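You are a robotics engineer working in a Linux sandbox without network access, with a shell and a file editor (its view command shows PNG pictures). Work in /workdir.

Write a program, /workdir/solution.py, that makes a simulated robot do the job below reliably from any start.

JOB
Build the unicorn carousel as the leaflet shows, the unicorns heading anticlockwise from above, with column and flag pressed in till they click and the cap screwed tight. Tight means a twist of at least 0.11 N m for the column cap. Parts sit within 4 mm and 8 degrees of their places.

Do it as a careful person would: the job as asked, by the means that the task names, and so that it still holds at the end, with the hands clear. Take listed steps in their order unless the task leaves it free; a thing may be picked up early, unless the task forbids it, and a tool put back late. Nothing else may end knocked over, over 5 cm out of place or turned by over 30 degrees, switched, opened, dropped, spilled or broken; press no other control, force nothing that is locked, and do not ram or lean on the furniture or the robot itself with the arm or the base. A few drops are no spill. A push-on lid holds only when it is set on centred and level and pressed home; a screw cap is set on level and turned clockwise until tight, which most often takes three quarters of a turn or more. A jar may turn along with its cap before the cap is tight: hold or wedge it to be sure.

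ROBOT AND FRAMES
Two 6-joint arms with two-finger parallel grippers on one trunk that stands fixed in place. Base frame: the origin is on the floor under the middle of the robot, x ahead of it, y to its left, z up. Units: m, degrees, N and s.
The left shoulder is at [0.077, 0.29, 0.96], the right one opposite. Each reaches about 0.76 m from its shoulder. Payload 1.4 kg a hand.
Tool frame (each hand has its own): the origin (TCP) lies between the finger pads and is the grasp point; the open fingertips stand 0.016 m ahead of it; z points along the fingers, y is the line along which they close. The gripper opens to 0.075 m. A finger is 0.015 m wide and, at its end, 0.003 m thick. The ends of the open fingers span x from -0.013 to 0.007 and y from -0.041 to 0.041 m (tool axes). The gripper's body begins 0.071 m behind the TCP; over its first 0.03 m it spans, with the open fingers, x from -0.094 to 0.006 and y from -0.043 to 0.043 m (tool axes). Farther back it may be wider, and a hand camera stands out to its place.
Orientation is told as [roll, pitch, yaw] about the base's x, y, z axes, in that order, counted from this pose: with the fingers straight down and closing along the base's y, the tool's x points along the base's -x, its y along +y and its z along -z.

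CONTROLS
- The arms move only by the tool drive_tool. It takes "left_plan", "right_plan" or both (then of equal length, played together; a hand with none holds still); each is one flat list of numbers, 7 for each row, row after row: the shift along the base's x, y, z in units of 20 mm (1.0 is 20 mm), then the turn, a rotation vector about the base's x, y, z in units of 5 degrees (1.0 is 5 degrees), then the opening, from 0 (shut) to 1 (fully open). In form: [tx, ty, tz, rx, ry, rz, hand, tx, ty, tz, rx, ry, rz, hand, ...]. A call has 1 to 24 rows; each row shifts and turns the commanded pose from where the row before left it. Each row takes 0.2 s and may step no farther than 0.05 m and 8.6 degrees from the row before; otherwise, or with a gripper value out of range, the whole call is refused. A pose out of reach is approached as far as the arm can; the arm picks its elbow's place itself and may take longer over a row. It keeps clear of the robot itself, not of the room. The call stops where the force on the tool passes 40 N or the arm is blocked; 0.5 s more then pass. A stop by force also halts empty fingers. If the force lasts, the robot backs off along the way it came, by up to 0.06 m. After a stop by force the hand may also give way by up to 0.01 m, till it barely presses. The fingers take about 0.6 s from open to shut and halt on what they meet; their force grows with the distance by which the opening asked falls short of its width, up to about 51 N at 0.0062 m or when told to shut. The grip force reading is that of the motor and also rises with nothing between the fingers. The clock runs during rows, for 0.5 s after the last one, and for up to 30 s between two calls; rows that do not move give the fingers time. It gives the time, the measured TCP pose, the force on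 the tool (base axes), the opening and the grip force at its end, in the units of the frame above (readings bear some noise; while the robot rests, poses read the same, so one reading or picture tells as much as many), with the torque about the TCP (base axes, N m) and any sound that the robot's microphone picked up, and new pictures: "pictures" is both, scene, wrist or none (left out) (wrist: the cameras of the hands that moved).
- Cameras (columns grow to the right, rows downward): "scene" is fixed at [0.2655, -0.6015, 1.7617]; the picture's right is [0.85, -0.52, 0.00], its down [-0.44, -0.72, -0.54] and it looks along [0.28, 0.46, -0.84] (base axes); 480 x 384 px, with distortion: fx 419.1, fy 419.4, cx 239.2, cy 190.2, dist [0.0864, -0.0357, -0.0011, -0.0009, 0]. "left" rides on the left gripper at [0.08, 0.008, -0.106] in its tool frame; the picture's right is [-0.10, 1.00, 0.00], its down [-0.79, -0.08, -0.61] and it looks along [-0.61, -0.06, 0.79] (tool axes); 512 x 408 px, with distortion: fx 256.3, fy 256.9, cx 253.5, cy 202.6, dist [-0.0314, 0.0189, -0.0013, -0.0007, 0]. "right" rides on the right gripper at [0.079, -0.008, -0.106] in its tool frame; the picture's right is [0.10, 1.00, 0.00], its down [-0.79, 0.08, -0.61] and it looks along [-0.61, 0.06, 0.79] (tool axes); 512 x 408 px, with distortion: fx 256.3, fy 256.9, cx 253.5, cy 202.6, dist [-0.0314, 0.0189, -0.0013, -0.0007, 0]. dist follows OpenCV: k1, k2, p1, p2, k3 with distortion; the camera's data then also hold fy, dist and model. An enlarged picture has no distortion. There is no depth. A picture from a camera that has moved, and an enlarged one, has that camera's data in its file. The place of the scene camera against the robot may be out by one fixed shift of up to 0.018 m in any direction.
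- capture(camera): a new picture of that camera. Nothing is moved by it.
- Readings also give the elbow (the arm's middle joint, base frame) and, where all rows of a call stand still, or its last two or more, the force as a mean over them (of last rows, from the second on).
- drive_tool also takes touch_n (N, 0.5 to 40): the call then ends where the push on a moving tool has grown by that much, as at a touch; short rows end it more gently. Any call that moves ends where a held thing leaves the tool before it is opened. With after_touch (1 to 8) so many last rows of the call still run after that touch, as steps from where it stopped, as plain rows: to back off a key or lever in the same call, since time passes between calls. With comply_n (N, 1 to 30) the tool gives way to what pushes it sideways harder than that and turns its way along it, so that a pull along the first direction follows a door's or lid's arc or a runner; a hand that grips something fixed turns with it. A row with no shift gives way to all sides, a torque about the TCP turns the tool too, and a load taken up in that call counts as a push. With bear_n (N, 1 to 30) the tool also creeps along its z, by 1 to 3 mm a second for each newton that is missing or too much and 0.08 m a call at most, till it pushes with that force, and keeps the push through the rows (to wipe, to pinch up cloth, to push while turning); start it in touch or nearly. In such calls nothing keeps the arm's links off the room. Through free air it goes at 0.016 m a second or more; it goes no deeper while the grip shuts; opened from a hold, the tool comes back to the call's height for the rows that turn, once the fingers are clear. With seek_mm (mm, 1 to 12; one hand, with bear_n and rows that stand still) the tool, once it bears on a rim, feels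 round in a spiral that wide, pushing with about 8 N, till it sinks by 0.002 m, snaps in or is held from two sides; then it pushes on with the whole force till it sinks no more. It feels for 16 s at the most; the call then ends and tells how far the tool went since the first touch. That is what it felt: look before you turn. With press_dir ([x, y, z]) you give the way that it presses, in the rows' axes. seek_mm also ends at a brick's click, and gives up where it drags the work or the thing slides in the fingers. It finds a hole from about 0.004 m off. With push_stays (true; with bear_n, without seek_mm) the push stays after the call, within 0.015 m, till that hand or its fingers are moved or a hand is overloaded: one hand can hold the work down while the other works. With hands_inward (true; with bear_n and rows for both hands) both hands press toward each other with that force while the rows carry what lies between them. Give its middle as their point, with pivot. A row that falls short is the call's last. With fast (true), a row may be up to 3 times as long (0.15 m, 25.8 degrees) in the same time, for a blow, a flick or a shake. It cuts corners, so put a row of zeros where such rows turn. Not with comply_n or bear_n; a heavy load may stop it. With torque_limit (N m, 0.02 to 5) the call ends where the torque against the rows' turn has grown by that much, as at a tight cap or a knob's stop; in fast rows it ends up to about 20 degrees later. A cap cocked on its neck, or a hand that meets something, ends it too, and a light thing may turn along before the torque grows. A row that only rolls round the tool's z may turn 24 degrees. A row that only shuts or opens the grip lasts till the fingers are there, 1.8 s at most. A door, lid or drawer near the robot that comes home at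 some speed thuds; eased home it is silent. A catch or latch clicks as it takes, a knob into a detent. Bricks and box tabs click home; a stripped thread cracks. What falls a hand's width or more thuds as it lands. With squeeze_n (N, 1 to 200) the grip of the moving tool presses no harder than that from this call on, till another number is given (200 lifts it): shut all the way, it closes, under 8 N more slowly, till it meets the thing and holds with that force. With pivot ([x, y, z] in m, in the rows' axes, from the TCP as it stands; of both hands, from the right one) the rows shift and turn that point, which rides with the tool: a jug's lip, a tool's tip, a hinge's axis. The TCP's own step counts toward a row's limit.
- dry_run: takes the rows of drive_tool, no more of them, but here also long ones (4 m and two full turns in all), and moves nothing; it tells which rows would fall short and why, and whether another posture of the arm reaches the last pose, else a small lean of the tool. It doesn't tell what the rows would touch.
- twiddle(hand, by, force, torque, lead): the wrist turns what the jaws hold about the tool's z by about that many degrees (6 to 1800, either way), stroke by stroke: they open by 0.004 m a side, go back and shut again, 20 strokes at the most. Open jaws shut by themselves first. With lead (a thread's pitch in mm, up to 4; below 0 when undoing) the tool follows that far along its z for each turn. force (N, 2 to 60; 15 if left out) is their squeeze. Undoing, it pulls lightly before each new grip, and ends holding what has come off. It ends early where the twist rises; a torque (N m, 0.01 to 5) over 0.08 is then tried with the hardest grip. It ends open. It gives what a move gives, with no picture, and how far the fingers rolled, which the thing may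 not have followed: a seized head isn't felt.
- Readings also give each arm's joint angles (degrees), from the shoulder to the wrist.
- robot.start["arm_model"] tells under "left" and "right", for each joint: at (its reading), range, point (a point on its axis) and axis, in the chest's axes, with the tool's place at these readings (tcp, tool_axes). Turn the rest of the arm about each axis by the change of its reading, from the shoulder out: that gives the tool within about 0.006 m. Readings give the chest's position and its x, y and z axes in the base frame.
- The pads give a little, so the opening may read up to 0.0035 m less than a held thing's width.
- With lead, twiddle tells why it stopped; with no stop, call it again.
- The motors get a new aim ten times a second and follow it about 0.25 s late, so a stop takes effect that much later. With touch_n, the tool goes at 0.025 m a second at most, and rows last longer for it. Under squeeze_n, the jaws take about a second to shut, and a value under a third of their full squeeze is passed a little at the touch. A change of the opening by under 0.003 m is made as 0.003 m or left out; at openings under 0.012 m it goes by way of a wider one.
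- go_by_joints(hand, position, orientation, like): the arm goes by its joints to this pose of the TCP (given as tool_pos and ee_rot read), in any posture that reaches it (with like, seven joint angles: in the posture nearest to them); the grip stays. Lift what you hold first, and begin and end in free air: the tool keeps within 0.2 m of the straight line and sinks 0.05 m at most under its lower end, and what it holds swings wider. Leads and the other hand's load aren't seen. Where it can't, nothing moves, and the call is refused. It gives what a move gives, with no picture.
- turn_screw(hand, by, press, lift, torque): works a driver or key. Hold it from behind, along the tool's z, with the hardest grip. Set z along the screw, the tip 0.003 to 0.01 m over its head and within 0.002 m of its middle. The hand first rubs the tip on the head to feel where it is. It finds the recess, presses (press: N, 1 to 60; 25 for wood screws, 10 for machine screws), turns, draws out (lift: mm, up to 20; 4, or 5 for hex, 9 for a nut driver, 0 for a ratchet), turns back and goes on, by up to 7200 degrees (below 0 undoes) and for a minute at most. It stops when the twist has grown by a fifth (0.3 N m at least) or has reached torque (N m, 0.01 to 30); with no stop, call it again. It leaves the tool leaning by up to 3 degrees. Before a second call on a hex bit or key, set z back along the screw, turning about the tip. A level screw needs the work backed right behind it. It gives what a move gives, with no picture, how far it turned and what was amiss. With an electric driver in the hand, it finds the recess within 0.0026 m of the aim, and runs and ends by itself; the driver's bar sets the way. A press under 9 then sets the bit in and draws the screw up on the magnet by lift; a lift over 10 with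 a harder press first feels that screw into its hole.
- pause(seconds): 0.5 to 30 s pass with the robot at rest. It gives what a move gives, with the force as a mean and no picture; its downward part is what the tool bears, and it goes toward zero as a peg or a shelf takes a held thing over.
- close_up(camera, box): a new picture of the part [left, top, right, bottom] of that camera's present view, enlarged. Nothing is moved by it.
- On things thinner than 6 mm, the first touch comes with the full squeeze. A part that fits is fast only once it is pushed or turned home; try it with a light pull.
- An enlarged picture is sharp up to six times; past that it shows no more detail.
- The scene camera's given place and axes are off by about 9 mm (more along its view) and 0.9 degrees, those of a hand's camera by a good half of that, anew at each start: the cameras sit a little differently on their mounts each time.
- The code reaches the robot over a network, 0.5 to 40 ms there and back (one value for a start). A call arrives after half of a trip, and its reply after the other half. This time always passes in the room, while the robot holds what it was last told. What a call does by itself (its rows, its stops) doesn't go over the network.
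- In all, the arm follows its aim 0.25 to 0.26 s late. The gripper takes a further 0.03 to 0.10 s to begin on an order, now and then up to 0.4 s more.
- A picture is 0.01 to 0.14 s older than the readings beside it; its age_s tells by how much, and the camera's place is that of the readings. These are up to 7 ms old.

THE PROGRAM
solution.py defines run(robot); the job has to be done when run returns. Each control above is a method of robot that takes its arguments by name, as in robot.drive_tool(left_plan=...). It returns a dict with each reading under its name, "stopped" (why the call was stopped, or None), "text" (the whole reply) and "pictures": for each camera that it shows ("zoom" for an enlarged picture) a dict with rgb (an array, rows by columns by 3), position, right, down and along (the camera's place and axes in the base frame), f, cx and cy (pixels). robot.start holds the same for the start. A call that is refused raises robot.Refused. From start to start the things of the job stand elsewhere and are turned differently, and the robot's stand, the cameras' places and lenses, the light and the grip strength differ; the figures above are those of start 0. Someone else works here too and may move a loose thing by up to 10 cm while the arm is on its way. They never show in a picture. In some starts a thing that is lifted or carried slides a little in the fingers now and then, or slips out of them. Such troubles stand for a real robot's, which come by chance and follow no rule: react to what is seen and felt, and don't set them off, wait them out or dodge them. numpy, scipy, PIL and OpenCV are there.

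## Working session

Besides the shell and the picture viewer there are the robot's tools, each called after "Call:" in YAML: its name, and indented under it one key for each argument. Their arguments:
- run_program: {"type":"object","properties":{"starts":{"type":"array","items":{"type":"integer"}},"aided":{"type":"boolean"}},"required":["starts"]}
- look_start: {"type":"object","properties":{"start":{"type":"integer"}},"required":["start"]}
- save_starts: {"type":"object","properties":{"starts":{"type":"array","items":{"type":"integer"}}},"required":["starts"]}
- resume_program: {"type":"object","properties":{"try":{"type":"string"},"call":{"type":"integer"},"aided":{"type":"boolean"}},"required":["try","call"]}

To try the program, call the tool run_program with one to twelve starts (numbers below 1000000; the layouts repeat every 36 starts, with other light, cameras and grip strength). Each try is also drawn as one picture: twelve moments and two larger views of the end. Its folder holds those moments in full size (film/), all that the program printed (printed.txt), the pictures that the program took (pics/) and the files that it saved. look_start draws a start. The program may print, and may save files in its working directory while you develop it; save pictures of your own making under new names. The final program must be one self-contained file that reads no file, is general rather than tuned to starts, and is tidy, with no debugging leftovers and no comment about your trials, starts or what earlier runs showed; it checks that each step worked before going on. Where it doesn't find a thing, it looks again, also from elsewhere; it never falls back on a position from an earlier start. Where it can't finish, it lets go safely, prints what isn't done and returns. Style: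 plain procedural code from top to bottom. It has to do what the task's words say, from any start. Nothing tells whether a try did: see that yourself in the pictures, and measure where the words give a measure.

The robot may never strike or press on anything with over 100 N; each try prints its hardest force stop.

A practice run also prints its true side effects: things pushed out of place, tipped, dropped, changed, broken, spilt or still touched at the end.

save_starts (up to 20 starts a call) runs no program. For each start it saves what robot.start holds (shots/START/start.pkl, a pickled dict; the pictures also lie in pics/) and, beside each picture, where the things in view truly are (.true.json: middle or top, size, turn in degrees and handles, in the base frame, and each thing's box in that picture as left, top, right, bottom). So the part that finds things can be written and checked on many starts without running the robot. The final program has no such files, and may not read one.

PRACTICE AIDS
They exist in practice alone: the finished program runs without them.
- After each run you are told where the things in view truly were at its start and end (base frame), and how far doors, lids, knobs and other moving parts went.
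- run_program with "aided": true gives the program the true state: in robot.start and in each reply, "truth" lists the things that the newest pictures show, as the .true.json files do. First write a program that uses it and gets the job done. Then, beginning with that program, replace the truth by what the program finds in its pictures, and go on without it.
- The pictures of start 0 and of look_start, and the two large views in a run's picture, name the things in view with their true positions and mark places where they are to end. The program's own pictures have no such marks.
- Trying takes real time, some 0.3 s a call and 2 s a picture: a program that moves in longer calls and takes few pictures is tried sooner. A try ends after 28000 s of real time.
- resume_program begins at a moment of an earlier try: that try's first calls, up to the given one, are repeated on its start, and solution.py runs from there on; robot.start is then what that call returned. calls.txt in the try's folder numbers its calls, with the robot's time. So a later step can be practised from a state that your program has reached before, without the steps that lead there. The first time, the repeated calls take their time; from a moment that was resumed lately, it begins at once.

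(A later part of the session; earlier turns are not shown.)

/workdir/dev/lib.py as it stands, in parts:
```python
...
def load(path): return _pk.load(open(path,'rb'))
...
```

```bash
cd /workdir; cat src/60_vision.py src/65_views.py; cat dev/debug.py | head -120
```

```text
# ------------------------------------------------------------------------------ fitting outlines

SLIDE = 110


def snap(arm, centre=None, radius=1.0):
    """An undistorted picture from the hand's camera, enlarged round a point if one is given."""
    camera, lens, size = tool_now(arm) @ arm["mount"], arm["lens"], arm["size"]
    local = 0.4 * UP if centre is None else carry(inv(camera), centre)
    span = 2 * max(radius, 0.07) * lens["f"] * norm(local) / local[2] ** 2
    half = size / 2 * np.clip(span / size[1], 1 / 6, 1)
    middle = np.clip(local[:2] / local[2] * lens["f"] + [lens["cx"], lens["cy"]], half, size - half)
    corners = np.r_[middle - half, middle + half].tolist()
    told = WORLD["robot"].close_up(camera=arm["side"], box=corners)["pictures"]["zoom"]
    own = moved_balls(tool_now(arm), hand_balls(arm["width"])[:IN_VIEW])
    picture = {"rgb": told["rgb"], "f": told["f"], "centre": np.array([told["cx"], told["cy"]]),
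               "pose": camera, "arm": arm, "scale": told["f"] / norm(local),
               "smooth": cv2.GaussianBlur(told["rgb"].astype(np.float32), (0, 0), 0.8),
               "hands": np.r_[own, arm_balls(other(arm), posture(other(arm)), other(arm)["width"])],
               "loads": [one["held"] for one in WORLD["arms"] if one["held"]]}
    snapped(picture, told)  #D
    return picture


def pixels(picture, points):
    local = carry(inv(picture["pose"]), points)
    return local[..., :2] / np.maximum(local[..., 2:], MM) * picture["f"] + picture["centre"]


def rays(picture, spots):
    flat = (np.asarray(spots, float) - picture["centre"]) / picture["f"]
    return unit(np.insert(flat, 2, 1, axis=-1)) @ picture["pose"][:3, :3].T


def on_level(picture, spots, height):
    """Where the rays through these pixels meet a level plane."""
    eye, along = picture["pose"][:3, 3], rays(picture, spots)
    return eye + along * (height - eye[2]) / np.minimum(along[..., 2:], -0.01)


def hidden_by_shape(shape, points, eye):
    """Which points, in the shape's frame, it hides from the eye."""
    way, hidden = eye - points, np.zeros(len(points), bool)
    with np.errstate(all="ignore"):
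        for cx, cy, r0, z0, r1, z1 in shape["faces"]:
            x, y = points[:, 0] - cx, points[:, 1] - cy
            if abs(z1 - z0) < 1e-6:
                t = (z0 - points[:, 2]) / way[:, 2]
                r = np.hypot(x + t * way[:, 0], y + t * way[:, 1])
                hidden |= (t > 0) & (t < 1) & ((r - r0) * (r - r1) < 0)
                continue
            slope = (r1 - r0) / (z1 - z0)
            r, growth = r0 + slope * (points[:, 2] - z0), slope * way[:, 2]
            a = way[:, 0] ** 2 + way[:, 1] ** 2 - growth ** 2
            b = x * way[:, 0] + y * way[:, 1] - r * growth
            root = np.sqrt(b * b - a * (x * x + y * y - r * r))
            for t in ((-b - root) / a, (-b + root) / a):
                z = points[:, 2] + t * way[:, 2]
                hidden |= (t > 0) & (t < 1) & ((z - z0) * (z - z1) < 0)
        for planes in shape["blocks"]:
            rate = way @ planes[:, :3].T + 1e-12
            t = (planes[:, 3] - 0.2 * MM - points @ planes[:, :3].T) / rate
            hidden |= np.where(rate < 0, t, 0).max(1) < np.where(rate > 0, t, 1).min(1)
    return hidden


def hidden_by_balls(spheres, points, eye):
    way, centres = points - eye, spheres[:, :3] - eye
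    length, dots = np.sum(way ** 2, axis=-1)[..., None], way @ centres.T
    t = np.clip(dots / length, 0, 1)
    return (np.sum(centres ** 2, axis=1) - 2 * t * dots + t * t * length
            < spheres[:, 3] ** 2).any(-1)


def hidden_by_solids(things, points, eyes):
    """A rough test for many eyes at once; gives a row for each eye."""
    hidden = np.zeros((len(eyes), len(points)), bool)
    for thing in things:
        back = inv(thing["pose"])
        origins = carry(back, eyes)[:, None]
        way = carry(back, points) - origins + 1e-9
        for solid in thing["shape"]["solids"]:
            start, half = origins - solid[:3], solid[3:6] + solid[6] * np.array([1, 1, 0])
            low, high = (-half - start) / way, (half - start) / way
            enter = np.minimum(low, high).max(-1).clip(0)
            leave = np.maximum(low, high).min(-1).clip(None, 0.98)
            hit = enter < leave
            if solid[6]:
                t = -np.sum(start[..., :2] * way[..., :2], -1) / np.sum(way[..., :2] ** 2, -1)
                nearest = start + np.clip(t, enter, leave)[..., None] * way
                hit &= norm(nearest[..., :2], axis=-1) < solid[6]
            hidden |= hit
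    return hidden


def hidden_by_things(things, points, eye):
    hidden = np.zeros(len(points), bool)
    for thing in things:
        bound = np.r_[middle_of(thing), thing["shape"]["radius"]][None]
        near = hidden_by_balls(bound, points, eye) & ~hidden
        if near.any():
            back = inv(thing["pose"] @ thing.get("squash", np.eye(4)))
            hidden[near] = hidden_by_shape(thing["shape"], carry(back, points[near]),
                                           carry(back, eye))
    return hidden


def outline(shape, eye, gap):
    """Points and tangents of the edges that the shape shows to the eye, in its own frame."""
    rows = []
    for cx, cy, r, z, out, up in shape["rims"]:
        count = int(np.clip(2 * np.pi * r / gap, 12, 120))
        c, s = [f(np.arange(count) * 2 * np.pi / count) for f in (np.cos, np.sin)]
        rows.append(np.c_[cx + r * c, cy + r * s, z + 0 * c, -s, c, 0 * c,
                          out * c, out * s, up + 0 * c])
    lines = [np.r_[ends, 0, 0, 0] for ends in shape["lines"]]
    for cx, cy, r0, z0, r1, z1 in shape["faces"]:
        if z1 - z0 > 2 * MM:
            slope = (r1 - r0) / (z1 - z0)
            cosine = (r0 + slope * (eye[2] - z0)) / (np.hypot(eye[0] - cx, eye[1] - cy) + 1e-9)
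            for sign in (1, -1) if abs(cosine) < 0.95 else ():
                angle = bearing(eye - [cx, cy, 0]) + sign * np.arccos(cosine)
                c, s = np.cos(angle), np.sin(angle)
                lines.append(np.array([cx + r0 * c, cy + r0 * s, z0,
                                       cx + r1 * c, cy + r1 * s, z1, c, s, -slope]))
    for row in lines:
        way = row[3:6] - row[:3]
        count = int(np.clip(norm(way) / gap, 1, 60))
        points = row[:3] + way * (np.arange(count)[:, None] + 0.5) / count
        rows.append(np.c_[points, np.tile(np.r_[unit(way), row[6:]], (count, 1))])
    rows = np.concatenate(rows)
    rows = rows[~hidden_by_shape(shape, rows[:, :3] + 0.25 * MM * rows[:, 6:], eye)]
    return rows[:, :3], rows[:, 3:6]


def projected(picture, thing):
    """The points of a thing's outline: in its frame, in the picture, and their normals there."""
    squash, eye = thing.get("squash", np.eye(4)), picture["pose"][:3, 3]
    pose = thing["pose"] @ squash
    gap = 5 * norm(middle_of(thing) - eye) / picture["f"]
    local, tangents = outline(thing["shape"], carry(inv(pose), eye), gap)
    spots = pixels(picture, carry(pose, local))
    along = unit(pixels(picture, carry(pose, local + 1e-4 * tangents)) - spots)
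    return carry(squash, local), spots, along @ [[0, 1], [-1, 0]]


def drawn(picture, thing):
    """Like projected(), but only what nothing else hides.

    A standing pole is also left out close to a held part, whose edges would be taken for its tip.
    """
    local, spots, normals = projected(picture, thing)
    points, eye = carry(thing["pose"], local), picture["pose"][:3, 3]
    keep = (spots > 4).all(1) & (spots < np.array(picture["rgb"].shape[1::-1]) - 5).all(1)
    keep &= ~hidden_by_balls(picture["hands"], points, eye)
    for load in picture["loads"] if thing["kind"] == "pole" and thing["placed"] else ():
        veil = moved_balls(load["pose"], load["shape"]["balls"] + [0, 0, 0, 3.5 * MM])
        keep &= ~hidden_by_balls(veil, points, eye)
    others = [one for one in all_but(thing, thing.get("original")) if one.get("sure")]
    keep[keep] = ~hidden_by_things(others, points[keep] + 0.3 * MM * unit(eye - points[keep]), eye)
    return local[keep], spots[keep], normals[keep]


def sample(image, spots):
    return cv2.remap(image, *spots.astype(np.float32).transpose(2, 0, 1), cv2.INTER_LINEAR,
                     borderMode=cv2.BORDER_REPLICATE)


def edge_maps(picture):
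    """How much there is of an edge at each pixel, for twelve directions; with a margin of SLIDE."""
    if "edges" not in picture:
        gx, gy = [cv2.Sobel(picture["smooth"], -1, *way, scale=0.125) for way in ((1, 0), (0, 1))]
        xx, xy, yy = (gx * gx).sum(2), (gx * gy).sum(2), (gy * gy).sum(2)
        maps = []
        for angle in np.arange(12) * np.pi / 12:
            c, s = float(np.cos(angle)), float(np.sin(angle))
            share = (xx * c * c + 2 * xy * c * s + yy * s * s) / (xx + yy + 25)
            maps.append(np.pad(cv2.GaussianBlur(share ** 3, (0, 0), 1.3), SLIDE))
        picture["edges"] = np.array(maps)
    return picture["edges"]


def directions(normals):
    return np.round(bearing(normals) * 12 / np.pi).astype(int) % 12


def best_slide(picture, things, doubt):
    """The shift in pixels that lays the outlines of things, which may be off by doubt, best."""
    scale = picture["f"] / norm(middle_of(things[-1]) - picture["pose"][:3, 3])
    reach = int(np.clip(doubt * scale, 2, SLIDE))
    size, away = 2 * reach + 1, np.linspace(-1, 1, 2 * reach + 1) ** 2
    scores, maps = np.full((size, size), 1e-6, np.float32), edge_maps(picture)
    for thing in things:
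        _, spots, normals = drawn(picture, thing)
        for (x, y), way in zip(np.round(spots).astype(int) + SLIDE - reach, directions(normals)):
            scores += maps[way, y:y + size, x:x + size]
    scores *= 1 - 0.12 * (away + away[:, None])
    return np.array(np.unravel_index(scores.argmax(), scores.shape))[::-1] - reach


def find_edges(picture, thing, reach, slide=0):
    """For each point of the outline, the three strongest edges across it."""
    local, spots, normals = drawn(picture, thing)
    if len(local) < 5:
        return None
    steps = np.arange(-reach - 1, reach + 1.01, 0.5)
    across = (spots + slide)[:, None] + steps[:, None] * normals[:, None]
    along = normals[:, None, ::-1] * [1, -1]
    profile = sum(sample(picture["smooth"], across + k * along) for k in (-1, 0, 1)) / 3
    slope = cv2.GaussianBlur(norm(profile[:, 2:] - profile[:, :-2], axis=2), (5, 1), 1)
    before, here, after = slope[:, :-2], slope[:, 1:-1], slope[:, 2:]
    peaks = np.where((here > before) & (here >= after), here, 0)
    top = np.arange(len(local))[:, None], np.argsort(-peaks, axis=1)[:, :3]
    offsets = steps[2:-2] + 0.25 * (before - after) / np.minimum(before - 2 * here + after, -1e-6)
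    power = peaks[top]
    found = power > np.maximum(2.5, 0.2 * power[:, :1])
    levels = np.where(found, offsets[top], 1e3) + np.sum(normals * (spots + slide), 1)[:, None]
    return {"picture": picture, "thing": thing, "local": local, "normals": normals,
            "levels": levels, "power": power * found, "slide": slide}


def misfit(cue, slide=0):
    """How far each point of the outline lies from its nearest edge, and how strong that is."""
    spots = pixels(cue["picture"], carry(cue["thing"]["pose"], cue["local"])) + slide
    errors = np.sum(cue["normals"] * spots, 1)[:, None] - cue["levels"]
    nearest = np.arange(len(errors)), abs(errors).argmin(1)
    return errors[nearest], cue["power"][nearest]


def near(subject, shifts, turns, pose=None, reference=None):
    """A belief that a thing or camera has a pose, maybe relative to another, within mm and deg."""
    spread = np.r_[np.broadcast_to(shifts, 3) * MM, np.broadcast_to(turns, 3) * DEG]
    return subject, reference, subject["pose"].copy() if pose is None else pose, spread


def improve(cues, beliefs, scale):
    """One Gauss-Newton step on the poses that the beliefs are about; gives the information."""
    free = list({id(belief[0]): belief[0] for belief in beliefs}.values())
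    slots = {id(one): slice(6 * i, 6 * i + 6) for i, one in enumerate(free)}
    rows, errors = [], []

    def add(error, blocks):
        row = np.zeros((len(error), 6 * len(free)))
        for one, block in blocks:
            if id(one) in slots:
                row[:, slots[id(one)]] = block
        rows.append(row)
        errors.append(error)

    for cue in cues:
        picture, thing, normals = cue["picture"], cue["thing"], cue["normals"]
        error, power = misfit(cue, cue["slide"])
        weight = (np.sqrt(np.minimum(power / 12, 1) * min(1, 80 / len(error)))
                  / (1 + (error / scale) ** 2))
        error = error - np.sum(normals * cue["slide"], 1)
        cue["slide"] = 0
        points = carry(thing["pose"], cue["local"])
        local = carry(inv(picture["pose"]), points)
        pull = np.c_[normals, -np.sum(normals * local[:, :2], 1) / local[:, 2]]
        pull = pull * (weight * picture["f"] / local[:, 2])[:, None] @ picture["pose"][:3, :3].T
        add(weight * error, [(one, sign * np.c_[pull, np.cross(points - one["pose"][:3, 3], pull)])
                             for one, sign in ((thing, 1), (picture, -1))])
    for subject, reference, pose, spread in beliefs:
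        expected = pose if reference is None else reference["pose"] @ pose
        own = np.kron(np.eye(2), expected[:3, :3].T) / spread[:, None]
        blocks = [(subject, own)]
        if reference is not None:
            lever = np.eye(6)
            lever[:3, 3:] = np.cross(np.eye(3), expected[:3, 3] - reference["pose"][:3, 3]).T
            blocks.append((reference, -own @ lever))
        add(own @ difference(subject["pose"], expected), blocks)
    matrix = np.concatenate(rows)
    information = matrix.T @ matrix
    step = -np.linalg.solve(information, matrix.T @ np.concatenate(errors))
    for one in free:
        one["pose"] = nudged(one["pose"], step[slots[id(one)]])
    return information


def fit(pictures, searches, beliefs):
    """Lay outlines on the pictures' edges. searches: groups of things and how far off each may be.

    Each thing's "match" then tells, for each picture, the share of its outline that fits.
    """
    things, cues = [thing for group, _ in searches for thing in group], []
    for picture, (group, doubt) in itertools.product(pictures, searches):
        slide = best_slide(picture, group, doubt) if doubt else 0
        cues += [find_edges(picture, thing, 8, slide) for thing in group]
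    for reach, scales in ((0, (5, 5, 4)), (8, (4, 3, 2)), (5, (2, 1.5, 1)), (3, (0.8, 0.8))):
        if reach:
            cues = [find_edges(picture, thing, reach) for picture in pictures for thing in things]
        for scale in scales:
            information = improve([cue for cue in cues if cue], beliefs, scale)
    for i, thing in enumerate(things):
        own = cues[i::len(things)]
        thing["match"] = np.array([np.mean(abs(misfit(cue)[0]) < 1.2) if cue else 0 for cue in own])
        thing["points"] = np.array([len(cue["local"]) if cue else 0 for cue in own])
    fitted(pictures, things, cues)  #D
    return information


def share_of(things, which=slice(None)):
    """The share of these things' outlines that lay on edges in some pictures of the last fit."""
    return (sum(np.sum((thing["match"] * thing["points"])[which]) for thing in things)
            / (sum(np.sum(thing["points"][which]) for thing in things) + 10))
# ---------------------------------------------------------------------------------------- views

def viewpoints(arm, aims, radius, distances, elevations, obstacles=None, count=5000):
    """Random clear postures from which the hand's camera sees a ball round one of the aims."""
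    lens = arm["lens"]
    spots = RANDOM.uniform(0, arm["size"], (1000, 2))
    sights = unit(np.insert((spots - [lens["cx"], lens["cy"]]) / lens["f"], 2, 1, axis=1))
    ranges = RANDOM.uniform(*distances, 1000)
    hand = moved_balls(inv(arm["mount"]), hand_balls(arm["width"])[:IN_VIEW])
    spare = np.arccos(sights @ unit(hand[:, :3]).T) - hand[:, 3] / norm(hand[:, :3], axis=1)
    rim = np.minimum(spots, arm["size"] - spots).min(1) / lens["f"] * sights[:, 2] ** 2
    spare = np.minimum(spare.min(1), rim) * ranges * (sights[:, 2] > 0.8)
    chosen = RANDOM.choice(np.flatnonzero(spare > min(radius, np.quantile(spare, 0.98))), count)
    centres = RANDOM.choice(np.reshape(aims, (-1, 3)), count)
    heading = bearing(centres - arm["root"][:3, 3]) + RANDOM.uniform(-110, 110, count) * DEG
    cameras = (hand_pose(heading, RANDOM.uniform(-35, 100, count) * DEG)
               @ turn(Z, RANDOM.uniform(-60, 60, count) * DEG) @ arm["mount"])
    along = np.einsum("nij,nj->ni", cameras[:, :3, :3], sights[chosen])
    cameras[:, :3, 3] = centres - along * ranges[chosen, None]
    joints = solve_joints(arm["root"], cameras @ inv(arm["mount"]))
    elevation = np.arcsin(-along[:, 2]) / DEG
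    good = (leeway(joints) > 3 * DEG) & (elevation > elevations[0]) & (elevation < elevations[1])
    joints = joints[good][:250]
    return joints[room(arm, joints, obstacles) > 0.025]


def sightlines(arm, postures, points, things):
    """For each posture and point: whether the camera sees it, and the way from it to the camera."""
    cameras, lens = tool_pose(arm["root"], postures) @ arm["mount"], arm["lens"]
    local, eyes = carry(inv(cameras), points), cameras[:, :3, 3]
    spots = local[..., :2] / np.maximum(local[..., 2:], MM) * lens["f"] + [lens["cx"], lens["cy"]]
    seen = ((spots > 8) & (spots < arm["size"] - 8)).all(-1)
    own = moved_balls(inv(arm["mount"]), hand_balls(arm["width"])[:IN_VIEW])
    beside = arm_balls(other(arm), posture(other(arm)), other(arm)["width"])
    for row, eye, ahead in zip(seen, eyes, local):
        row[row] = ~(hidden_by_balls(own, ahead[row], np.zeros(3))
                     | hidden_by_balls(beside, points[row], eye))
    solid = [thing for thing in things if thing["kind"] != "unknown"]
    return seen & ~hidden_by_solids(solid, points, eyes), eyes[:, None] - points


def tour(arm, postures, points, things, count, near_enough):
    """Visit postures that between them show the points well and from different sides."""
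    seen, ways = sightlines(arm, postures, points, things)
    wanted = seen / np.maximum(norm(ways, axis=-1), near_enough) ** 3 * (0.3 + unit(ways)[..., 2])
    for _ in range(count):
        gain = wanted.sum(1) / (wanted.sum(1).max(initial=0) + 1e-9)
        i = go_to_one(arm, postures, 0.05 * effort(arm, postures) - gain)
        yield
        apart = norm(unit(ways) - unit(ways[i]), axis=-1)
        wanted = wanted * np.where(seen[i], 0.55 * np.minimum(apart, 0.9), 1)


def go_to_one(arm, postures, costs):
    """Travel to the cheapest of some postures that there is a way to."""
    for i in np.argsort(costs)[:4]:
        path = find_way(arm, postures[i])
        if path:
            follow(arm, path)
            return i
    raise Trouble(f"no posture for the {arm['side']} arm to go to")


def effort(arm, postures):
    return norm((postures - posture(arm)) * [1, 1, 1, 0.5, 0.5, 0.3], axis=-1)


def park(arm):
    """Draw the arm back to its own side; with a part in its hand, it stays above the table."""
    rest = np.array([15 * arm["sign"], -15, 90, 75, 0, 0]) * DEG
    if arm["held"]:
        place = shift(max(WORLD["middle"][0] - 0.06, 0.36), 0.36 * arm["sign"], TABLE + 0.24)
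        rest = solve_joints(arm["root"], place @ hand_pose(0.0, 35 * DEG))
    if effort(arm, rest) > 5 * DEG:
        travel(arm, rest)


# ---------------------------------------------------------------------------------- calibration

CALIBRATION_SPREAD = np.r_[[6 * MM] * 3, [DEG] * 3, [3 * MM] * 3, [0.5 * DEG] * 3,
                           0, [1.5 * DEG] * 5, [0.3] * 12]


def set_calibration(arm, values):
    values = values * CALIBRATION_SPREAD
    arm.update(root=arm["stand"] @ twist(values[:6]), mount=arm["given mount"] @ twist(values[6:12]),
               offset=values[12:18], sag=SAG * (1 + values[18:24]), play=PLAY * (1 + values[24:]))


def solve_calibration(base, views):
    """Fit both arms' errors and the base's place to the views; gives each view's misfit."""
    count = len(CALIBRATION_SPREAD)

    def misfits(values):
        base["pose"] = shift(*values[-2:] * 0.01, TABLE)
        errors = []
        for arm, own, part in zip(WORLD["arms"], views, values[:-2].reshape(2, count)):
            set_calibration(arm, part)
            if own:
                read, torques, slack, seen, weights, _ = map(np.array, zip(*own))
                joints = read + arm["offset"] + arm["sag"] * torques - arm["play"] * slack
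                error = difference(tool_pose(arm["root"], joints) @ arm["mount"] @ seen, base["pose"])
                errors.append(np.einsum("nij,nj->ni", weights, error))
        return np.concatenate(errors)

    first = np.r_[np.zeros(2 * count), base["pose"][:2, 3] / 0.01]
    result = least_squares(lambda values: np.r_[misfits(values).ravel(), values[:-2]], first,
                           method="lm", xtol=1e-4, ftol=1e-4)
    WORLD["calibration"] = result.x  #D
    return norm(misfits(result.x), axis=1)


def view_base(arm, base, doubt):
    """One sighting of the base for the calibration, or None."""
    picture = snap(arm, middle_of(base), 0.07 + doubt)
    trial = {**base, "original": base}
    for attempt in range(20):
        jitter = RANDOM.normal(0, min(attempt, 1), 6) * np.repeat([0.4 * doubt, 2.5 * DEG], 3)
        trial["pose"] = nudged(base["pose"], jitter * [1, 1, 1, 1, 1, 0])
        information = fit([picture], [([trial], doubt + 0.01)], [near(trial, 40, 10, base["pose"])])
        if trial["match"][0] > 0.7 and trial["points"][0] > 120:
            spread = inv(information) / 4 + np.diag(np.r_[[0.25 * MM] * 3, [0.06 * DEG] * 2, 1] ** 2)
            return (arm["read"], weight_torques(arm["read"]), arm["slack"],
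                    inv(picture["pose"]) @ trial["pose"], np.linalg.cholesky(inv(spread)).T,
                    table_grey(picture, trial))
    return None


def table_grey(picture, base):
    """The colour of the bare table round the base."""
    points, eye = carry(base["pose"], circle(80, 0, 60) * MM), picture["pose"][:3, 3]
    points = points[~hidden_by_things([base], points, eye)]
    return np.median(sample(picture["smooth"], pixels(picture, points)[None])[0], axis=0)


def calibrate(base):
    """Look at the base from many postures and learn how the arms and cameras truly stand."""
    views = [[], []]
    for arm, own in zip(WORLD["arms"], views):
        park(other(arm))
        been, missed = [posture(arm)], 0
        while len(own) < 9:
            postures = viewpoints(arm, middle_of(base), 0.07 if own else 0.085, (0.22, 0.45),
                                  (35 if own else 55, 85))
            apart = norm((postures[:, None] - np.array(been)) * [2, 1, 1, 1, 1, 0.6], axis=2).min(1)
            go_to_one(arm, postures, -apart if own else effort(arm, postures))
            been.append(posture(arm))
            view = view_base(arm, base, 0.04 if len(own) < 2 else 0.015)
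            missed += view is None
            if missed > 2 + len(own):
                return False
            if view:
                own.append(view)
                misfits = solve_calibration(base, views)
        arm["grey"] = np.median([view[-1] for view in own], axis=0)
        say("cal", arm["side"], missed, misfits.round(1), arm["grey"])  #D
    return misfits.max() < 10
import pickle as _pk, time as _tm, os as _os
np.set_printoptions(precision=2,suppress=True,linewidth=170)
_DBG={'calls':0,'pics':[],'t0':_tm.time()}
def say(*a):
    with open('log.txt','a') as f: print(f"[{_DBG['calls']}|{WORLD.get('reply',{}).get('clock',0):.0f}]",*a,file=f)
def trace(arm,plan,reply):
    _DBG['calls']+=1
    if [l for l in reply['text'].splitlines() if not l.startswith(('left_','right_','chest','clock','stops so')) and 'allow a turn' not in l]: say('EVENT',arm['side'],[l for l in reply['text'].splitlines() if not l.startswith(('left_','right_','chest','clock','stops so')) and 'allow a turn' not in l])
def mm(v): return np.round(np.asarray(v)*1e3,1)
def dg(v): return np.round(np.asarray(v)/DEG,2)
def md(v): return f'{mm(v[:3])}{dg(v[3:])}'
def keep(name,obj): _pk.dump(obj,open(name+'.pkl','wb'))
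def load(path): return _pk.load(open(path,'rb'))
def slim(p): return {**{k:p[k] for k in ('rgb','f','centre','hands')},'pose':p['pose'].copy(),'side':p['arm']['side'] if 'arm' in p else p['side'],'n':p.get('n',-1),'scale':p.get('scale',p['f']/.4),'loads':[dict(kind=l['kind'],pose=l['pose'].copy()) for l in p.get('loads',[])]}
def fat(p):
    p=dict(p);p['smooth']=cv2.GaussianBlur(p['rgb'].astype(np.float32),(0,0),.8);p['pose']=p['pose'].copy();p.setdefault('scale',p['f']/.4);p['loads']=[dict(l,shape=SHAPES[l['kind']]) for l in p.get('loads',[])]
    for a in WORLD['arms']:
        if a['side']==p['side']: p['arm']=a
    return p
def snapped(p,told):
    _DBG['calls']+=1;p['n']=_DBG['calls'];a=p['arm']
    p['drift']=difference(standing(told['position'],told['along'],told['right']),tool_pose(a['stand'],a['read'])@a['given mount'])
    if _DBG.get('keep'): _DBG['pics'].append(dict(slim(p),tag=_DBG.get('tag')))
def overlay(p,things,z=1.5,text=''):
    im=cv2.resize(p['rgb'],None,fx=z,fy=z,interpolation=cv2.INTER_CUBIC)
    for k,t in enumerate(things):
        for x in drawn(p,t)[1]: cv2.circle(im,tuple(np.round(((x+.5)*z-.5)*16).astype(int).tolist()),13,[(255,255,0),(0,255,0),(0,255,255),(255,0,0)][k%4],-1,cv2.LINE_AA,4)
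    im=np.ascontiguousarray(im[::-1,::-1]);cv2.putText(im,text,(4,16),0,.5,(255,255,0),1,cv2.LINE_AA)
    return im
def fitted(pictures,ts,cues):
    _DBG['cues']=cues
    if _DBG.get('draw'):
        _os.makedirs('fit',exist_ok=True)
        for i,p in enumerate(pictures):
            cv2.imwrite(f"fit/{p.get('n',0):04d}.jpg",overlay(p,ts,1,f"{p.get('n')} "+' '.join(f"{t['kind'][:3]}{t['match'][i]*100:.0f}" for t in ts))[:,:,::-1])
def grid(ims,cols=3,scale=1,out='/tmp/a.png'):
    ims=[cv2.resize(np.ascontiguousarray(i),None,fx=scale,fy=scale,interpolation=cv2.INTER_CUBIC if scale>1 else cv2.INTER_AREA) for i in ims]
    h=max(i.shape[0] for i in ims);w=max(i.shape[1] for i in ims);M=np.zeros(((len(ims)+cols-1)//cols*h,cols*w,3),np.uint8)
    for k,i in enumerate(ims): M[k//cols*h:k//cols*h+i.shape[0],k%cols*w:k%cols*w+i.shape[1]]=i
    cv2.imwrite(out,M[:,:,::-1])
def begin(robot):
    WORLD['robot']=robot;WORLD['arms']=[new_arm('left',1,robot.start),new_arm('right',-1,robot.start)];take_readings(robot.start)
def save_world(name):
    shapes=bare();keep(name,dict(arms=WORLD['arms'],things=WORLD['things'],extra={k:v for k,v in WORLD.items() if k not in ('robot','arms','things','reply','tiles','calibration')}));say('saved',name)
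    for t,s in zip(WORLD['things'],shapes): t['shape']=s
def load_world(path,robot=None):
    D=load(path);WORLD.update(D['extra']);WORLD['arms']=D['arms'];WORLD['things']=D['things']
    if things_of('room'):
        things_of('room')[0]['kind']='stand';new_thing('walls',shift(*things_of('base')[0]['pose'][:2,3],TABLE))
    for t in D['things']: t['shape']=SHAPES[t['kind']];t.setdefault('lean',np.eye(4));t.setdefault('squash',np.eye(4))
    things_of('base')[0].setdefault('home',shift(*things_of('base')[0]['pose'][:2,3],TABLE))
    if 'middle' not in D['extra']: WORLD['middle']=things_of('base')[0]['pose'][:2,3];WORLD['clicked']=any(t['placed'] for t in things_of('column'))
    if robot: WORLD['robot']=robot;take_readings(robot.start)
    return D
def bare():
    shapes=[t.pop('shape') for t in WORLD['things']]
    return shapes
def looked(pictures,arm,thing,spread,span):
    if not _DBG.get('looks'): return
    _os.makedirs('looks',exist_ok=True);shapes=bare()
    P=[dict(slim(p),rgb=cv2.imencode('.jpg',p['rgb'],[cv2.IMWRITE_JPEG_QUALITY,97])[1]) for p in pictures]
    keep(f"looks/{_DBG['calls']:04d}",dict(arms=WORLD['arms'],things=WORLD['things'],extra=dict(built=WORLD.get('built',[])),args=(P,arm,thing,spread,span)))
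    for t,s in zip(WORLD['things'],shapes): t['shape']=s
def load_look(path):
    P,arm,thing,spread,span=load_world(path)['args']
    return [fat(dict(p,rgb=cv2.imdecode(p['rgb'],1))) for p in P],arm,thing,spread,span
def tell(tag,arm=None,names=('roof flag','column cap','striped column','carousel deck','carousel base')):
    T=WORLD['robot'].capture(camera='scene');_DBG['calls']+=1;L=T.get('truth')
    if L is None: return
    L=L['things'] if isinstance(L,dict) else L
    d={t['name']:t for t in L}
    say(tag,*[f"{n[-4:]} {np.round(np.array(d[n]['centre'])*1000).astype(int)} {d[n]['yaw']} t{d[n].get('tilt')}" for n in names if n in d])
def resumed(robot):
    if 'from' not in _DBG: return 0
    load_world('/workdir/runs/'+_DBG['from'][0]+'.pkl',robot);_DBG.get('fix',lambda:0)()
    return _DBG['from'][1]
_DBG['save']=1;_DBG['draw']=1

_new_arm=new_arm
def new_arm(side,sign,start):
    if 'from' not in _DBG: return _new_arm(side,sign,start)
    return dict([a for a in load('/workdir/runs/'+_DBG['from'][0]+'.pkl')['arms'] if a['side']==side][0],held=None)
```

```bash
cd /workdir; ./lg 063_start6 'axle|poles|settled|^.*look' 150 659 1000 | head -120
```

```text
[659|1259]   axle 0.60 0.93 [339 391] base [-0.2 -0.2  1.1][-0.06 -0.07 -0.  ] cam [-0.  -0.1  0.6][-0.06  0.23  0.03]
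[659|1259]   spin found 2 [360. 354. 317. 107.]
[659|1259] look short straw [0.87 0.88] [31 32] [-0.3 -0.3  0.4][-0.07  0.01 -0.  ]
[659|1259]   poles 0.73[-3.  -2.2] 0.73[ 1.9 -3.1] 0.76[-0.2 -0.1] 0.22[ 3.  -3.4]
[659|1259] ON share 0.75 colours 0.77 of 0.68 [-0.3 -0.3  0.4][-0.07  0.01 -0.  ]
[659|1259] saved w11
[659|1259] saved s07
[659|1259] choose white unicorn 4.7 0.0
[659|1259] PUT white unicorn real 671
[659|1259] plan white unicorn left 4.7
[664|1283] gap -0.5
[664|1283] take white unicorn left share 0.65 colours 0.90 [0.4 0.8 1.8][0.63 0.02 0.12]
[667|1290]   width 11.8 14.6 [-0.8 -0.9  0.2][-0.14 -0.01  0.06]
[670|1303] watch seen 0.92 0.97 across 0.95 [-294.8   31.   166.4]
[670|1303] left [-30.31  23.9   92.18  64.07  21.25 -93.02]
[672|1303]   axle 0.76 0.85 [345 298] base [ 0.3 -0.3 -0.2][ 0.02  0.05 -0.  ] cam [ 0.1  0.2 -2.2][-0.23 -0.06  0.05]
[672|1303] look white unicorn [0.77 0.65] [145  92] [0.9 1.6 0.5][-0.27 -0.15  0.71]
[672|1303]   poles 0.80[-0.  -0.2] 0.61[3.3 1.1] 0.75[-0.2 -0.2] 0.55[ 1.4 -3.1]
[672|1303] aim 0 [ -8.8  -0.8 -25.8][-0.23 -0.51  0.05]
[678|1318]   settled [ 0.7  0.8 -1.5][ 0.8  -0.25  2.09]
[680|1318]   axle 0.65 0.86 [360 288] base [ 0.3 -0.3  1.4][-0.3  -0.54  0.  ] cam [2.  0.2 0.5][-0.17  0.32  0.11]
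[680|1318] look white unicorn [0.67 0.58] [148  92] [-0.3 -0.1  0. ][ 0.07  0.34 -0.19]
[680|1318]   poles 0.84[-0.7 -4.3] 0.45[3.4 3.1] 0.79[-1.7 -0.4] 0.61[ 1.8 -2.9]
[680|1318] aim 1 [-6.1  1.5 -3.4][-0.95 -3.05  1.18]
[686|1332]   settled [ 0.2  0.1 -1.6][ 0.07 -0.51 -0.27]
[688|1332]   axle 0.58 0.65 [368 299] base [0.4 0.6 1.8][-0.25 -0.53 -0.  ] cam [ 1.9 -0.3  0.6][0.04 0.16 0.01]
[688|1332]   axle 0.53 0.41 [383 311] base [-0.3  1.1  3.7][-0.07  0.12  0.  ] cam [-2.9  0.5  1.6][ 0.29  0.48 -0.01]
[688|1332]   axle 0.61 0.65 [367 300] base [0.4 0.7 2.5][-0.24 -0.58 -0.  ] cam [ 1.7 -0.1  0.9][-0.02  0.12  0.04]
[688|1332] look white unicorn [0.62 0.68] [142  88] [-0.   0.1  0.2][ 0.13 -0.14 -0.21]
[688|1332]   poles 0.85[-0.2 -6. ] 0.56[3.1 3.9] 0.78[-2.7 -0.7] 0.41[-1.6  2.6]
[688|1332] aim 2 [-0.8 -0.7 -2.3][ 0.48 -1.2  -1.55]
[693|1344]   settled [-0.3  0.5 -1.7][-0.13  0.58  0.98]
[695|1344]   axle 0.59 0.63 [386 292] base [-0.1 -0.9  1.5][-0.22 -0.55 -0.  ] cam [1.8 0.2 0.4][-0.25  0.23  0.09]
[695|1344]   axle 0.48 0.46 [391 320] base [-0.7 -0.6  3.7][-0.08  0.04 -0.  ] cam [-2.3  0.5  1.2][0.06 0.59 0.03]
[695|1344]   axle 0.54 0.61 [396 289] base [-0.2 -0.8  2.3][-0.22 -0.43  0.  ] cam [1.3 0.2 1.1][-0.22  0.17  0.08]
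[695|1344]   axle 0.49 0.43 [395 324] base [-0.8 -0.6  3.5][-0.07  0.06 -0.  ] cam [-2.4  0.4  1.2][ 0.19  0.59 -0.03]
[695|1344]   axle 0.54 0.61 [396 317] base [-0.1 -0.7  1.4][-0.09 -0.59 -0.01] cam [ 1.3 -0.5  0.8][-0.07  0.21  0.04]
[695|1344]   spin found 4 [185. 183. 181.  46.]
[695|1344] look white unicorn [0.58 0.66] [144  88] [ 0.  -0.1  0.2][-0.11  0.    0.03]
[695|1344]   poles 0.84[ 0.2 -6.3] 0.49[2.2 4.8] 0.75[-3.  -0.8] 0.44[-1.2  2.6]
[695|1344] aim 3 [ 0.5 -1.1 -2.7][ 0.33  0.35 -0.92]
[700|1357]   settled [ 0.2  0.6 -1.5][ 0.6  -0.09 -0.32]
[702|1357]   axle 0.52 0.58 [372 296] base [0.6 1.  1. ][-0.17 -0.56 -0.  ] cam [1.7 0.1 0.6][0.07 0.18 0.09]
[702|1357]   axle 0.47 0.48 [384 330] base [0.1 1.3 2.6][ 0.01 -0.02 -0.  ] cam [-2.1  0.6  1.2][0.27 0.61 0.05]
[702|1357]   axle 0.56 0.62 [377 299] base [0.7 1.1 0.6][-0.14 -0.63 -0.  ] cam [1.7 0.3 0.2][0.02 0.21 0.1 ]
[702|1357]   axle 0.54 0.60 [378 299] base [0.6 1.1 1. ][-0.14 -0.58  0.  ] cam [1.7 0.2 0.6][0.12 0.19 0.04]
[702|1357]   axle 0.50 0.57 [390 306] base [0.5 1.3 1.4][-0.07 -0.4  -0.  ] cam [0.8 0.2 1.6][-0.    0.15  0.14]
[702|1357] MISHAP the carousel is not as it was
[709|1376]   axle 0.69 0.77 [293 299] base [ 0.4 -0.3  0.4][ 0.03 -0.01 -0.  ] cam [ 0.7 -0.2 -0.1][-0.13 -0.08 -0.09]
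[709|1376]   poles 0.78[0.6 2.6] 0.57[-0.6  3.1] 0.81[3.  1.9] 0.74[-0.1 -3.4]
[714|1398] watch seen 0.92 0.97 across 0.85 [  96.5 -263.9  178.1]
[714|1398] left [-30.03  27.4   88.43  67.22  19.54 -86.58]
[716|1398]   axle 0.71 0.74 [345 283] base [-0.1 -0.2 -0.1][ 0.03 -0.08  0.  ] cam [-0.  -1.6 -2. ][ 0.2  -0.27  0.05]
[716|1398] look white unicorn [0.71 0.63] [160  91] [-0.3  0.5 -0.4][ 0.63  0.6  -0.57]
[716|1398]   poles 0.83[0.6 2.6] 0.55[-3.8  2.4] 0.84[2.7 2.5] 0.53[-1.5 -4. ]
[716|1398] aim 0 [  2.2 -12.  -16.8][-2.66 -1.06  1.05]
[718|1404]   settled [ 0.2 -0.3  0.4][ 0.27 -0.06  2.06]
[720|1404]   axle 0.64 0.60 [282 291] base [0.  0.4 1.2][-0.14 -0.42 -0.  ] cam [ 2.  -0.4 -0.4][-0.14  0.35 -0.28]
[720|1404]   axle 0.65 0.61 [280 287] base [0.  0.5 1.2][-0.13 -0.42 -0.  ] cam [ 1.9 -0.6 -0.3][-0.12  0.34 -0.3 ]
[720|1404]   axle 0.67 0.74 [259 295] base [0.1 0.4 0.9][-0.16 -0.54 -0.  ] cam [ 1.7 -0.8 -2.2][ 0.09  0.28 -0.19]
[720|1404]   spin found 2 [295. 292. 271. 113.]
[720|1404] look white unicorn [0.66 0.64] [146  80] [ 0.6 -0.1 -0. ][-0.13 -0.58  0.67]
[720|1404]   poles 0.91[ 0.6 -3.1] 0.70[-3.2  2.3] 0.81[-3.6  1.2] 0.50[-4.5 -1.8]
[720|1404] aim 1 [-7.   3.3 -1.4][-0.49 -2.43  0.85]
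[726|1418]   settled [-0.6 -0.7  0.4][0.45 0.49 1.88]
[728|1418]   axle 0.70 0.74 [337 299] base [-0.7 -0.2  0.8][-0.16 -0.32 -0.  ] cam [ 0.8 -1.3 -2. ][ 0.19  0.02 -0.02]
[728|1418] look white unicorn [0.67 0.68] [142  81] [ 0.  -0.1 -0.1][-0.32  0.01  0.04]
[728|1418]   poles 0.84[-0.1 -1.5] 0.67[0.  4.8] 0.79[-1.1  0.7] 0.65[-4.1 -2.2]
[728|1418] aim 2 [-5.6 -1.5  1.5][0.93 2.19 1.32]
[732|1428]   settled [-0.3 -0.3  1. ][ 0.29  0.17 -0.5 ]
[734|1428]   axle 0.66 0.62 [349 298] base [-0.9 -0.5  1.9][-0.18 -0.46  0.  ] cam [ 1.  -1.3 -1. ][ 0.01  0.45 -0.16]
[734|1428]   axle 0.68 0.58 [364 306] base [-1.  -0.5  2.1][-0.17 -0.41 -0.  ] cam [ 1.4 -1.1 -0.9][-0.02  0.55 -0.18]
[734|1428]   axle 0.68 0.62 [348 296] base [-1.1 -0.5  2.1][-0.19 -0.39  0.  ] cam [ 1.3 -1.2 -1. ][-0.01  0.57 -0.22]
[734|1428]   spin found -3 [365. 355. 319.  65.]
[734|1428] look white unicorn [0.65 0.54] [140  84] [ 0.   0.2 -0.4][ 0.38 -0.24 -0.27]
[734|1428]   poles 0.88[ 0.3 -2.2] 0.62[0.5 5.2] 0.82[-1.5  0.5] 0.68[-4.2 -2. ]
[734|1428] aim 3 [-5.1 -0.3  1. ][-0.4  -0.71 -0.46]
[739|1440]   settled [0.1 0.1 0.8][-0.21 -0.06  2.73]
[741|1440]   axle 0.66 0.73 [386 282] base [ 1.3  0.4 -0.3][-0.01  0.06  0.  ] cam [ 0.7 -0.8 -2. ][ 0.07  0.08 -0.14]
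[741|1440]   axle 0.64 0.73 [390 296] base [ 1.5  0.4 -0.3][-0.    0.01 -0.  ] cam [ 0.9 -0.8 -1.8][ 0.05  0.05 -0.07]
[741|1440]   spin found 3 [344. 337. 320.  73.]
[741|1440] look white unicorn [0.59 0.71] [142  86] [-0.1  0.1  0.3][ 0.07  0.08 -0.29]
[741|1440]   poles 0.85[-0.3 -0.1] 0.65[-3.3  2.4] 0.82[-0.1  0.2] 0.68[-3.6 -2.9]
[741|1440] aim 4 [16.6 -1.7  1.6][0.95 2.23 3.53]
[744|1448]   settled [-0.1  0.4  0.5][0.41 0.33 1.16]
[746|1448]   axle 0.69 0.78 [297 293] base [-0.4  0.2  0.4][ 0.02 -0.04  0.  ] cam [-0.  -0.4 -2. ][ 0.11 -0.03 -0.01]
[746|1448]   spin found -2 [351. 347. 306.  94.]
[746|1448] look white unicorn [0.68 0.65] [158  81] [-0.2  0.3 -0.1][ 0.51  0.3  -0.08]
[746|1448]   poles 0.87[-0.2 -0.1] 0.71[-4.1  1.6] 0.83[-0.2  0.2] 0.65[-2.  -1.5]
[747|1452] plunge -2.0 [ 0.    0.51  0.01 -0.03  0.    0.38] [-2.4   1.3   1.3   0.08  0.    0.05]
[749|1452]   axle 0.69 0.76 [300 297] base [ 0.  0. -0.][-0.05 -0.14 -0.  ] cam [ 0.3 -0.6 -1.9][ 0.06 -0.01  0.03]
[749|1452]   spin found 2 [355. 344. 317.  97.]
[749|1452] look white unicorn [0.69 0.62] [146  82] [-0.1 -0.1  0.2][-0.18 -0.01 -0.21]
[749|1452]   poles 0.89[-0.2 -0.2] 0.65[-4.  1.] 0.85[-0.2  0.2] 0.74[-1.4 -1.1]
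[749|1452] engage [ 2.88 -0.01 -0.79]
[752|1455]   axle 0.74 0.74 [338 288] base [-0.3  0.1  0.1][ 0.02 -0.01 -0.  ] cam [ 0.6 -0.4 -2.4][ 0.1   0.16 -0.06]
[752|1455] look white unicorn [0.72 0.62] [172  87] [-0.2 -0.1 -0. ][-0.02  0.42  0.22]
[752|1455]   poles 0.87[-0.3  0. ] 0.65[-3.6  2.3] 0.84[-0.1  0.3] 0.69[-2.9 -2.3]
[752|1455] aim 0 [ 2.4 -0.9 -0.8][-0.37 -1.34  1.47]
[754|1461]   settled [ 0.5  0.5 -1. ][ 0.12 -0.74  1.76]
[756|1461]   axle 0.71 0.76 [301 297] base [ 0.  -0.1  0. ][ 0.03 -0.   -0.  ] cam [ 0.5 -0.5 -2.1][0.1  0.1  0.01]
[756|1461]   spin found 2 [362. 348. 321.  85.]
[756|1461] look white unicorn [0.72 0.64] [159  86] [ 0.3  0.1 -0.1][ 0.25 -0.25  0.16]
[756|1461]   poles 0.89[-0.3 -0. ] 0.60[-3.6  2.3] 0.85[-0.1  0.3] 0.68[-3.  -2.5]
[756|1461] aim 1 [ 0.5  0.1 -1.2][-0.08 -0.47  1.8 ]
[757|1464] plunge 1.5 [0.   0.64 0.01 0.01 1.16 0.5 ] [-3.5   2.4   2.5   0.04 -0.05  0.04]
[759|1464]   axle 0.64 0.60 [249 299] base [0.3 0.1 1.3][-0.14 -0.34  0.  ] cam [ 1.9 -0.5 -0.3][-0.11  0.45 -0.3 ]
[759|1464]   axle 0.55 0.40 [277 305] base [-0.1  0.   1.4][-0.09 -0.   -0.  ] cam [ 0.4  0.5 -0.1][-0.27 -0.01 -0.13]
[759|1464]   axle 0.59 0.44 [270 293] base [-0.   0.   1.4][-0.11 -0.03 -0.  ] cam [ 0.6  0.6 -1. ][-0.16 -0.06 -0.12]
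[759|1464]   axle 0.71 0.64 [246 303] base [0.5 0.  0.7][-0.16 -0.5  -0.  ] cam [ 0.8 -0.8 -1.5][ 0.04  0.08 -0.08]
[759|1464] look white unicorn [0.65 0.68] [146  80] [ 0.2  0.1 -0.1][ 0.15 -0.38 -0.08]
[759|1464]   poles 0.89[ 0.1 -3.6] 0.62[-3.6  1.7] 0.81[-2.3  0.1] 0.59[-4.3 -0.2]
[759|1464] engage [3.49 5.27 2.65]
[762|1468]   axle 0.71 0.77 [276 291] base [-0.5  0.4 -0. ][ 0.02 -0.02 -0.  ] cam [ 0.4 -0.1 -2.6][ 0.19  0.12 -0.05]
[762|1468]   spin found 2 [328. 328. 296.  97.]
[762|1468] look white unicorn [0.72 0.58] [151  88] [ 0.1 -0.  -0.3][-0.13  0.01 -0.02]
[762|1468]   poles 0.90[-0.2  0.4] 0.66[-3.9  2.6] 0.82[-0.4  0.2] 0.74[-1.4 -1.4]
[762|1468] aim 0 [ 3.3  1.  -2.4][ 0.48 -1.42  2.38]
[764|1473]   settled [ 0.3 -0.4 -0.5][-0.2  -0.46  2.42]
[766|1473]   axle 0.69 0.77 [298 301] base [ 0.1 -0.6 -0.2][ 0.04  0.   -0.  ] cam [ 0.6 -0.5 -2.1][ 0.1   0.08 -0.01]
```

```bash
cd /workdir; ls dev | tr '\n' ' '; cat lg; cat build.py; python3 - <<'E'
import json,glob
f=sorted(glob.glob('/workdir/shots/7/*.true.json')+glob.glob('/workdir/shots/7/pics/*.true.json'))
print(f)
d=json.load(open(f[0]))
L=d['things'] if isinstance(d,dict) else d
for t in L[:3]: print(t)
E
```

```text
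__pycache__ cal.pkl cal1.py cal2.py cal3.py cal4.py debug.py ed.py f1.py f2.py f3.py f4.py fit.py fits.py kin.py lib.py log.txt meas.py o1.py o2.py o3.py o4.py o5.py o6.py o7.py old_join.py pfit.py plot.py rect.py show.py sv.py t_cal.py t_common.py t_leaf.py t_parts.py t_survey.py t_x.py t_y.py #!/bin/bash
# lg runprefix [grep -v pattern] [width] [first call] [last call]
cd /workdir; d=$(ls -d runs/${1}* | tail -1); awk -F'[[|]' -v a=${4:-0} -v b=${5:-99999} '$2>=a && $2<=b' $d/log.txt | grep -v "${2:-^$}" | cut -c1-${3:-200}
#!/usr/bin/env python3
import sys,glob,re
arg=sys.argv[1] if len(sys.argv)>1 else ''
parts=[open(f).read().rstrip('\n') for f in sorted(glob.glob('/workdir/src/[0-9]*.py'))]
text='\n\n\n'.join(parts)+'\n'
if arg=='final':
    text=''.join(l for l in text.splitlines(True) if not l.rstrip().endswith('#D'))
else:
    text+='\n'+open('/workdir/dev/debug.py').read()
    open('/workdir/dev/lib.py','w').write(text)
    if arg=='lib': sys.exit()
    if arg: text+='\n'+open(arg).read()
compile(text,'solution.py','exec')
open('/workdir/solution.py','w').write(text)
['/workdir/shots/7/pics/000_left.true.json', '/workdir/shots/7/pics/000_right.true.json', '/workdir/shots/7/pics/000_scene.true.json']
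{'name': 'carousel base', 'centre': [0.531, 0.02, 0.763], 'size': [0.124, 0.124, 0.046], 'yaw': -95.0, 'tilt': 0, 'foot_top_z': [0.74, 0.786], 'box': [185, 222, 252, 275]}
{'name': 'bearing disc', 'centre': [0.687, -0.082, 0.745], 'size': [0.05, 0.05, 0.01], 'yaw': -149.0, 'tilt': 0, 'foot_top_z': [0.74, 0.75], 'box': [183, 291, 198, 309]}
{'name': 'carousel deck', 'centre': [0.617, -0.366, 0.764], 'size': [0.15, 0.15, 0.031], 'yaw': -36.0, 'tilt': 0, 'foot_top_z': [0.749, 0.78], 'box': [3, 266, 82, 316]}
```

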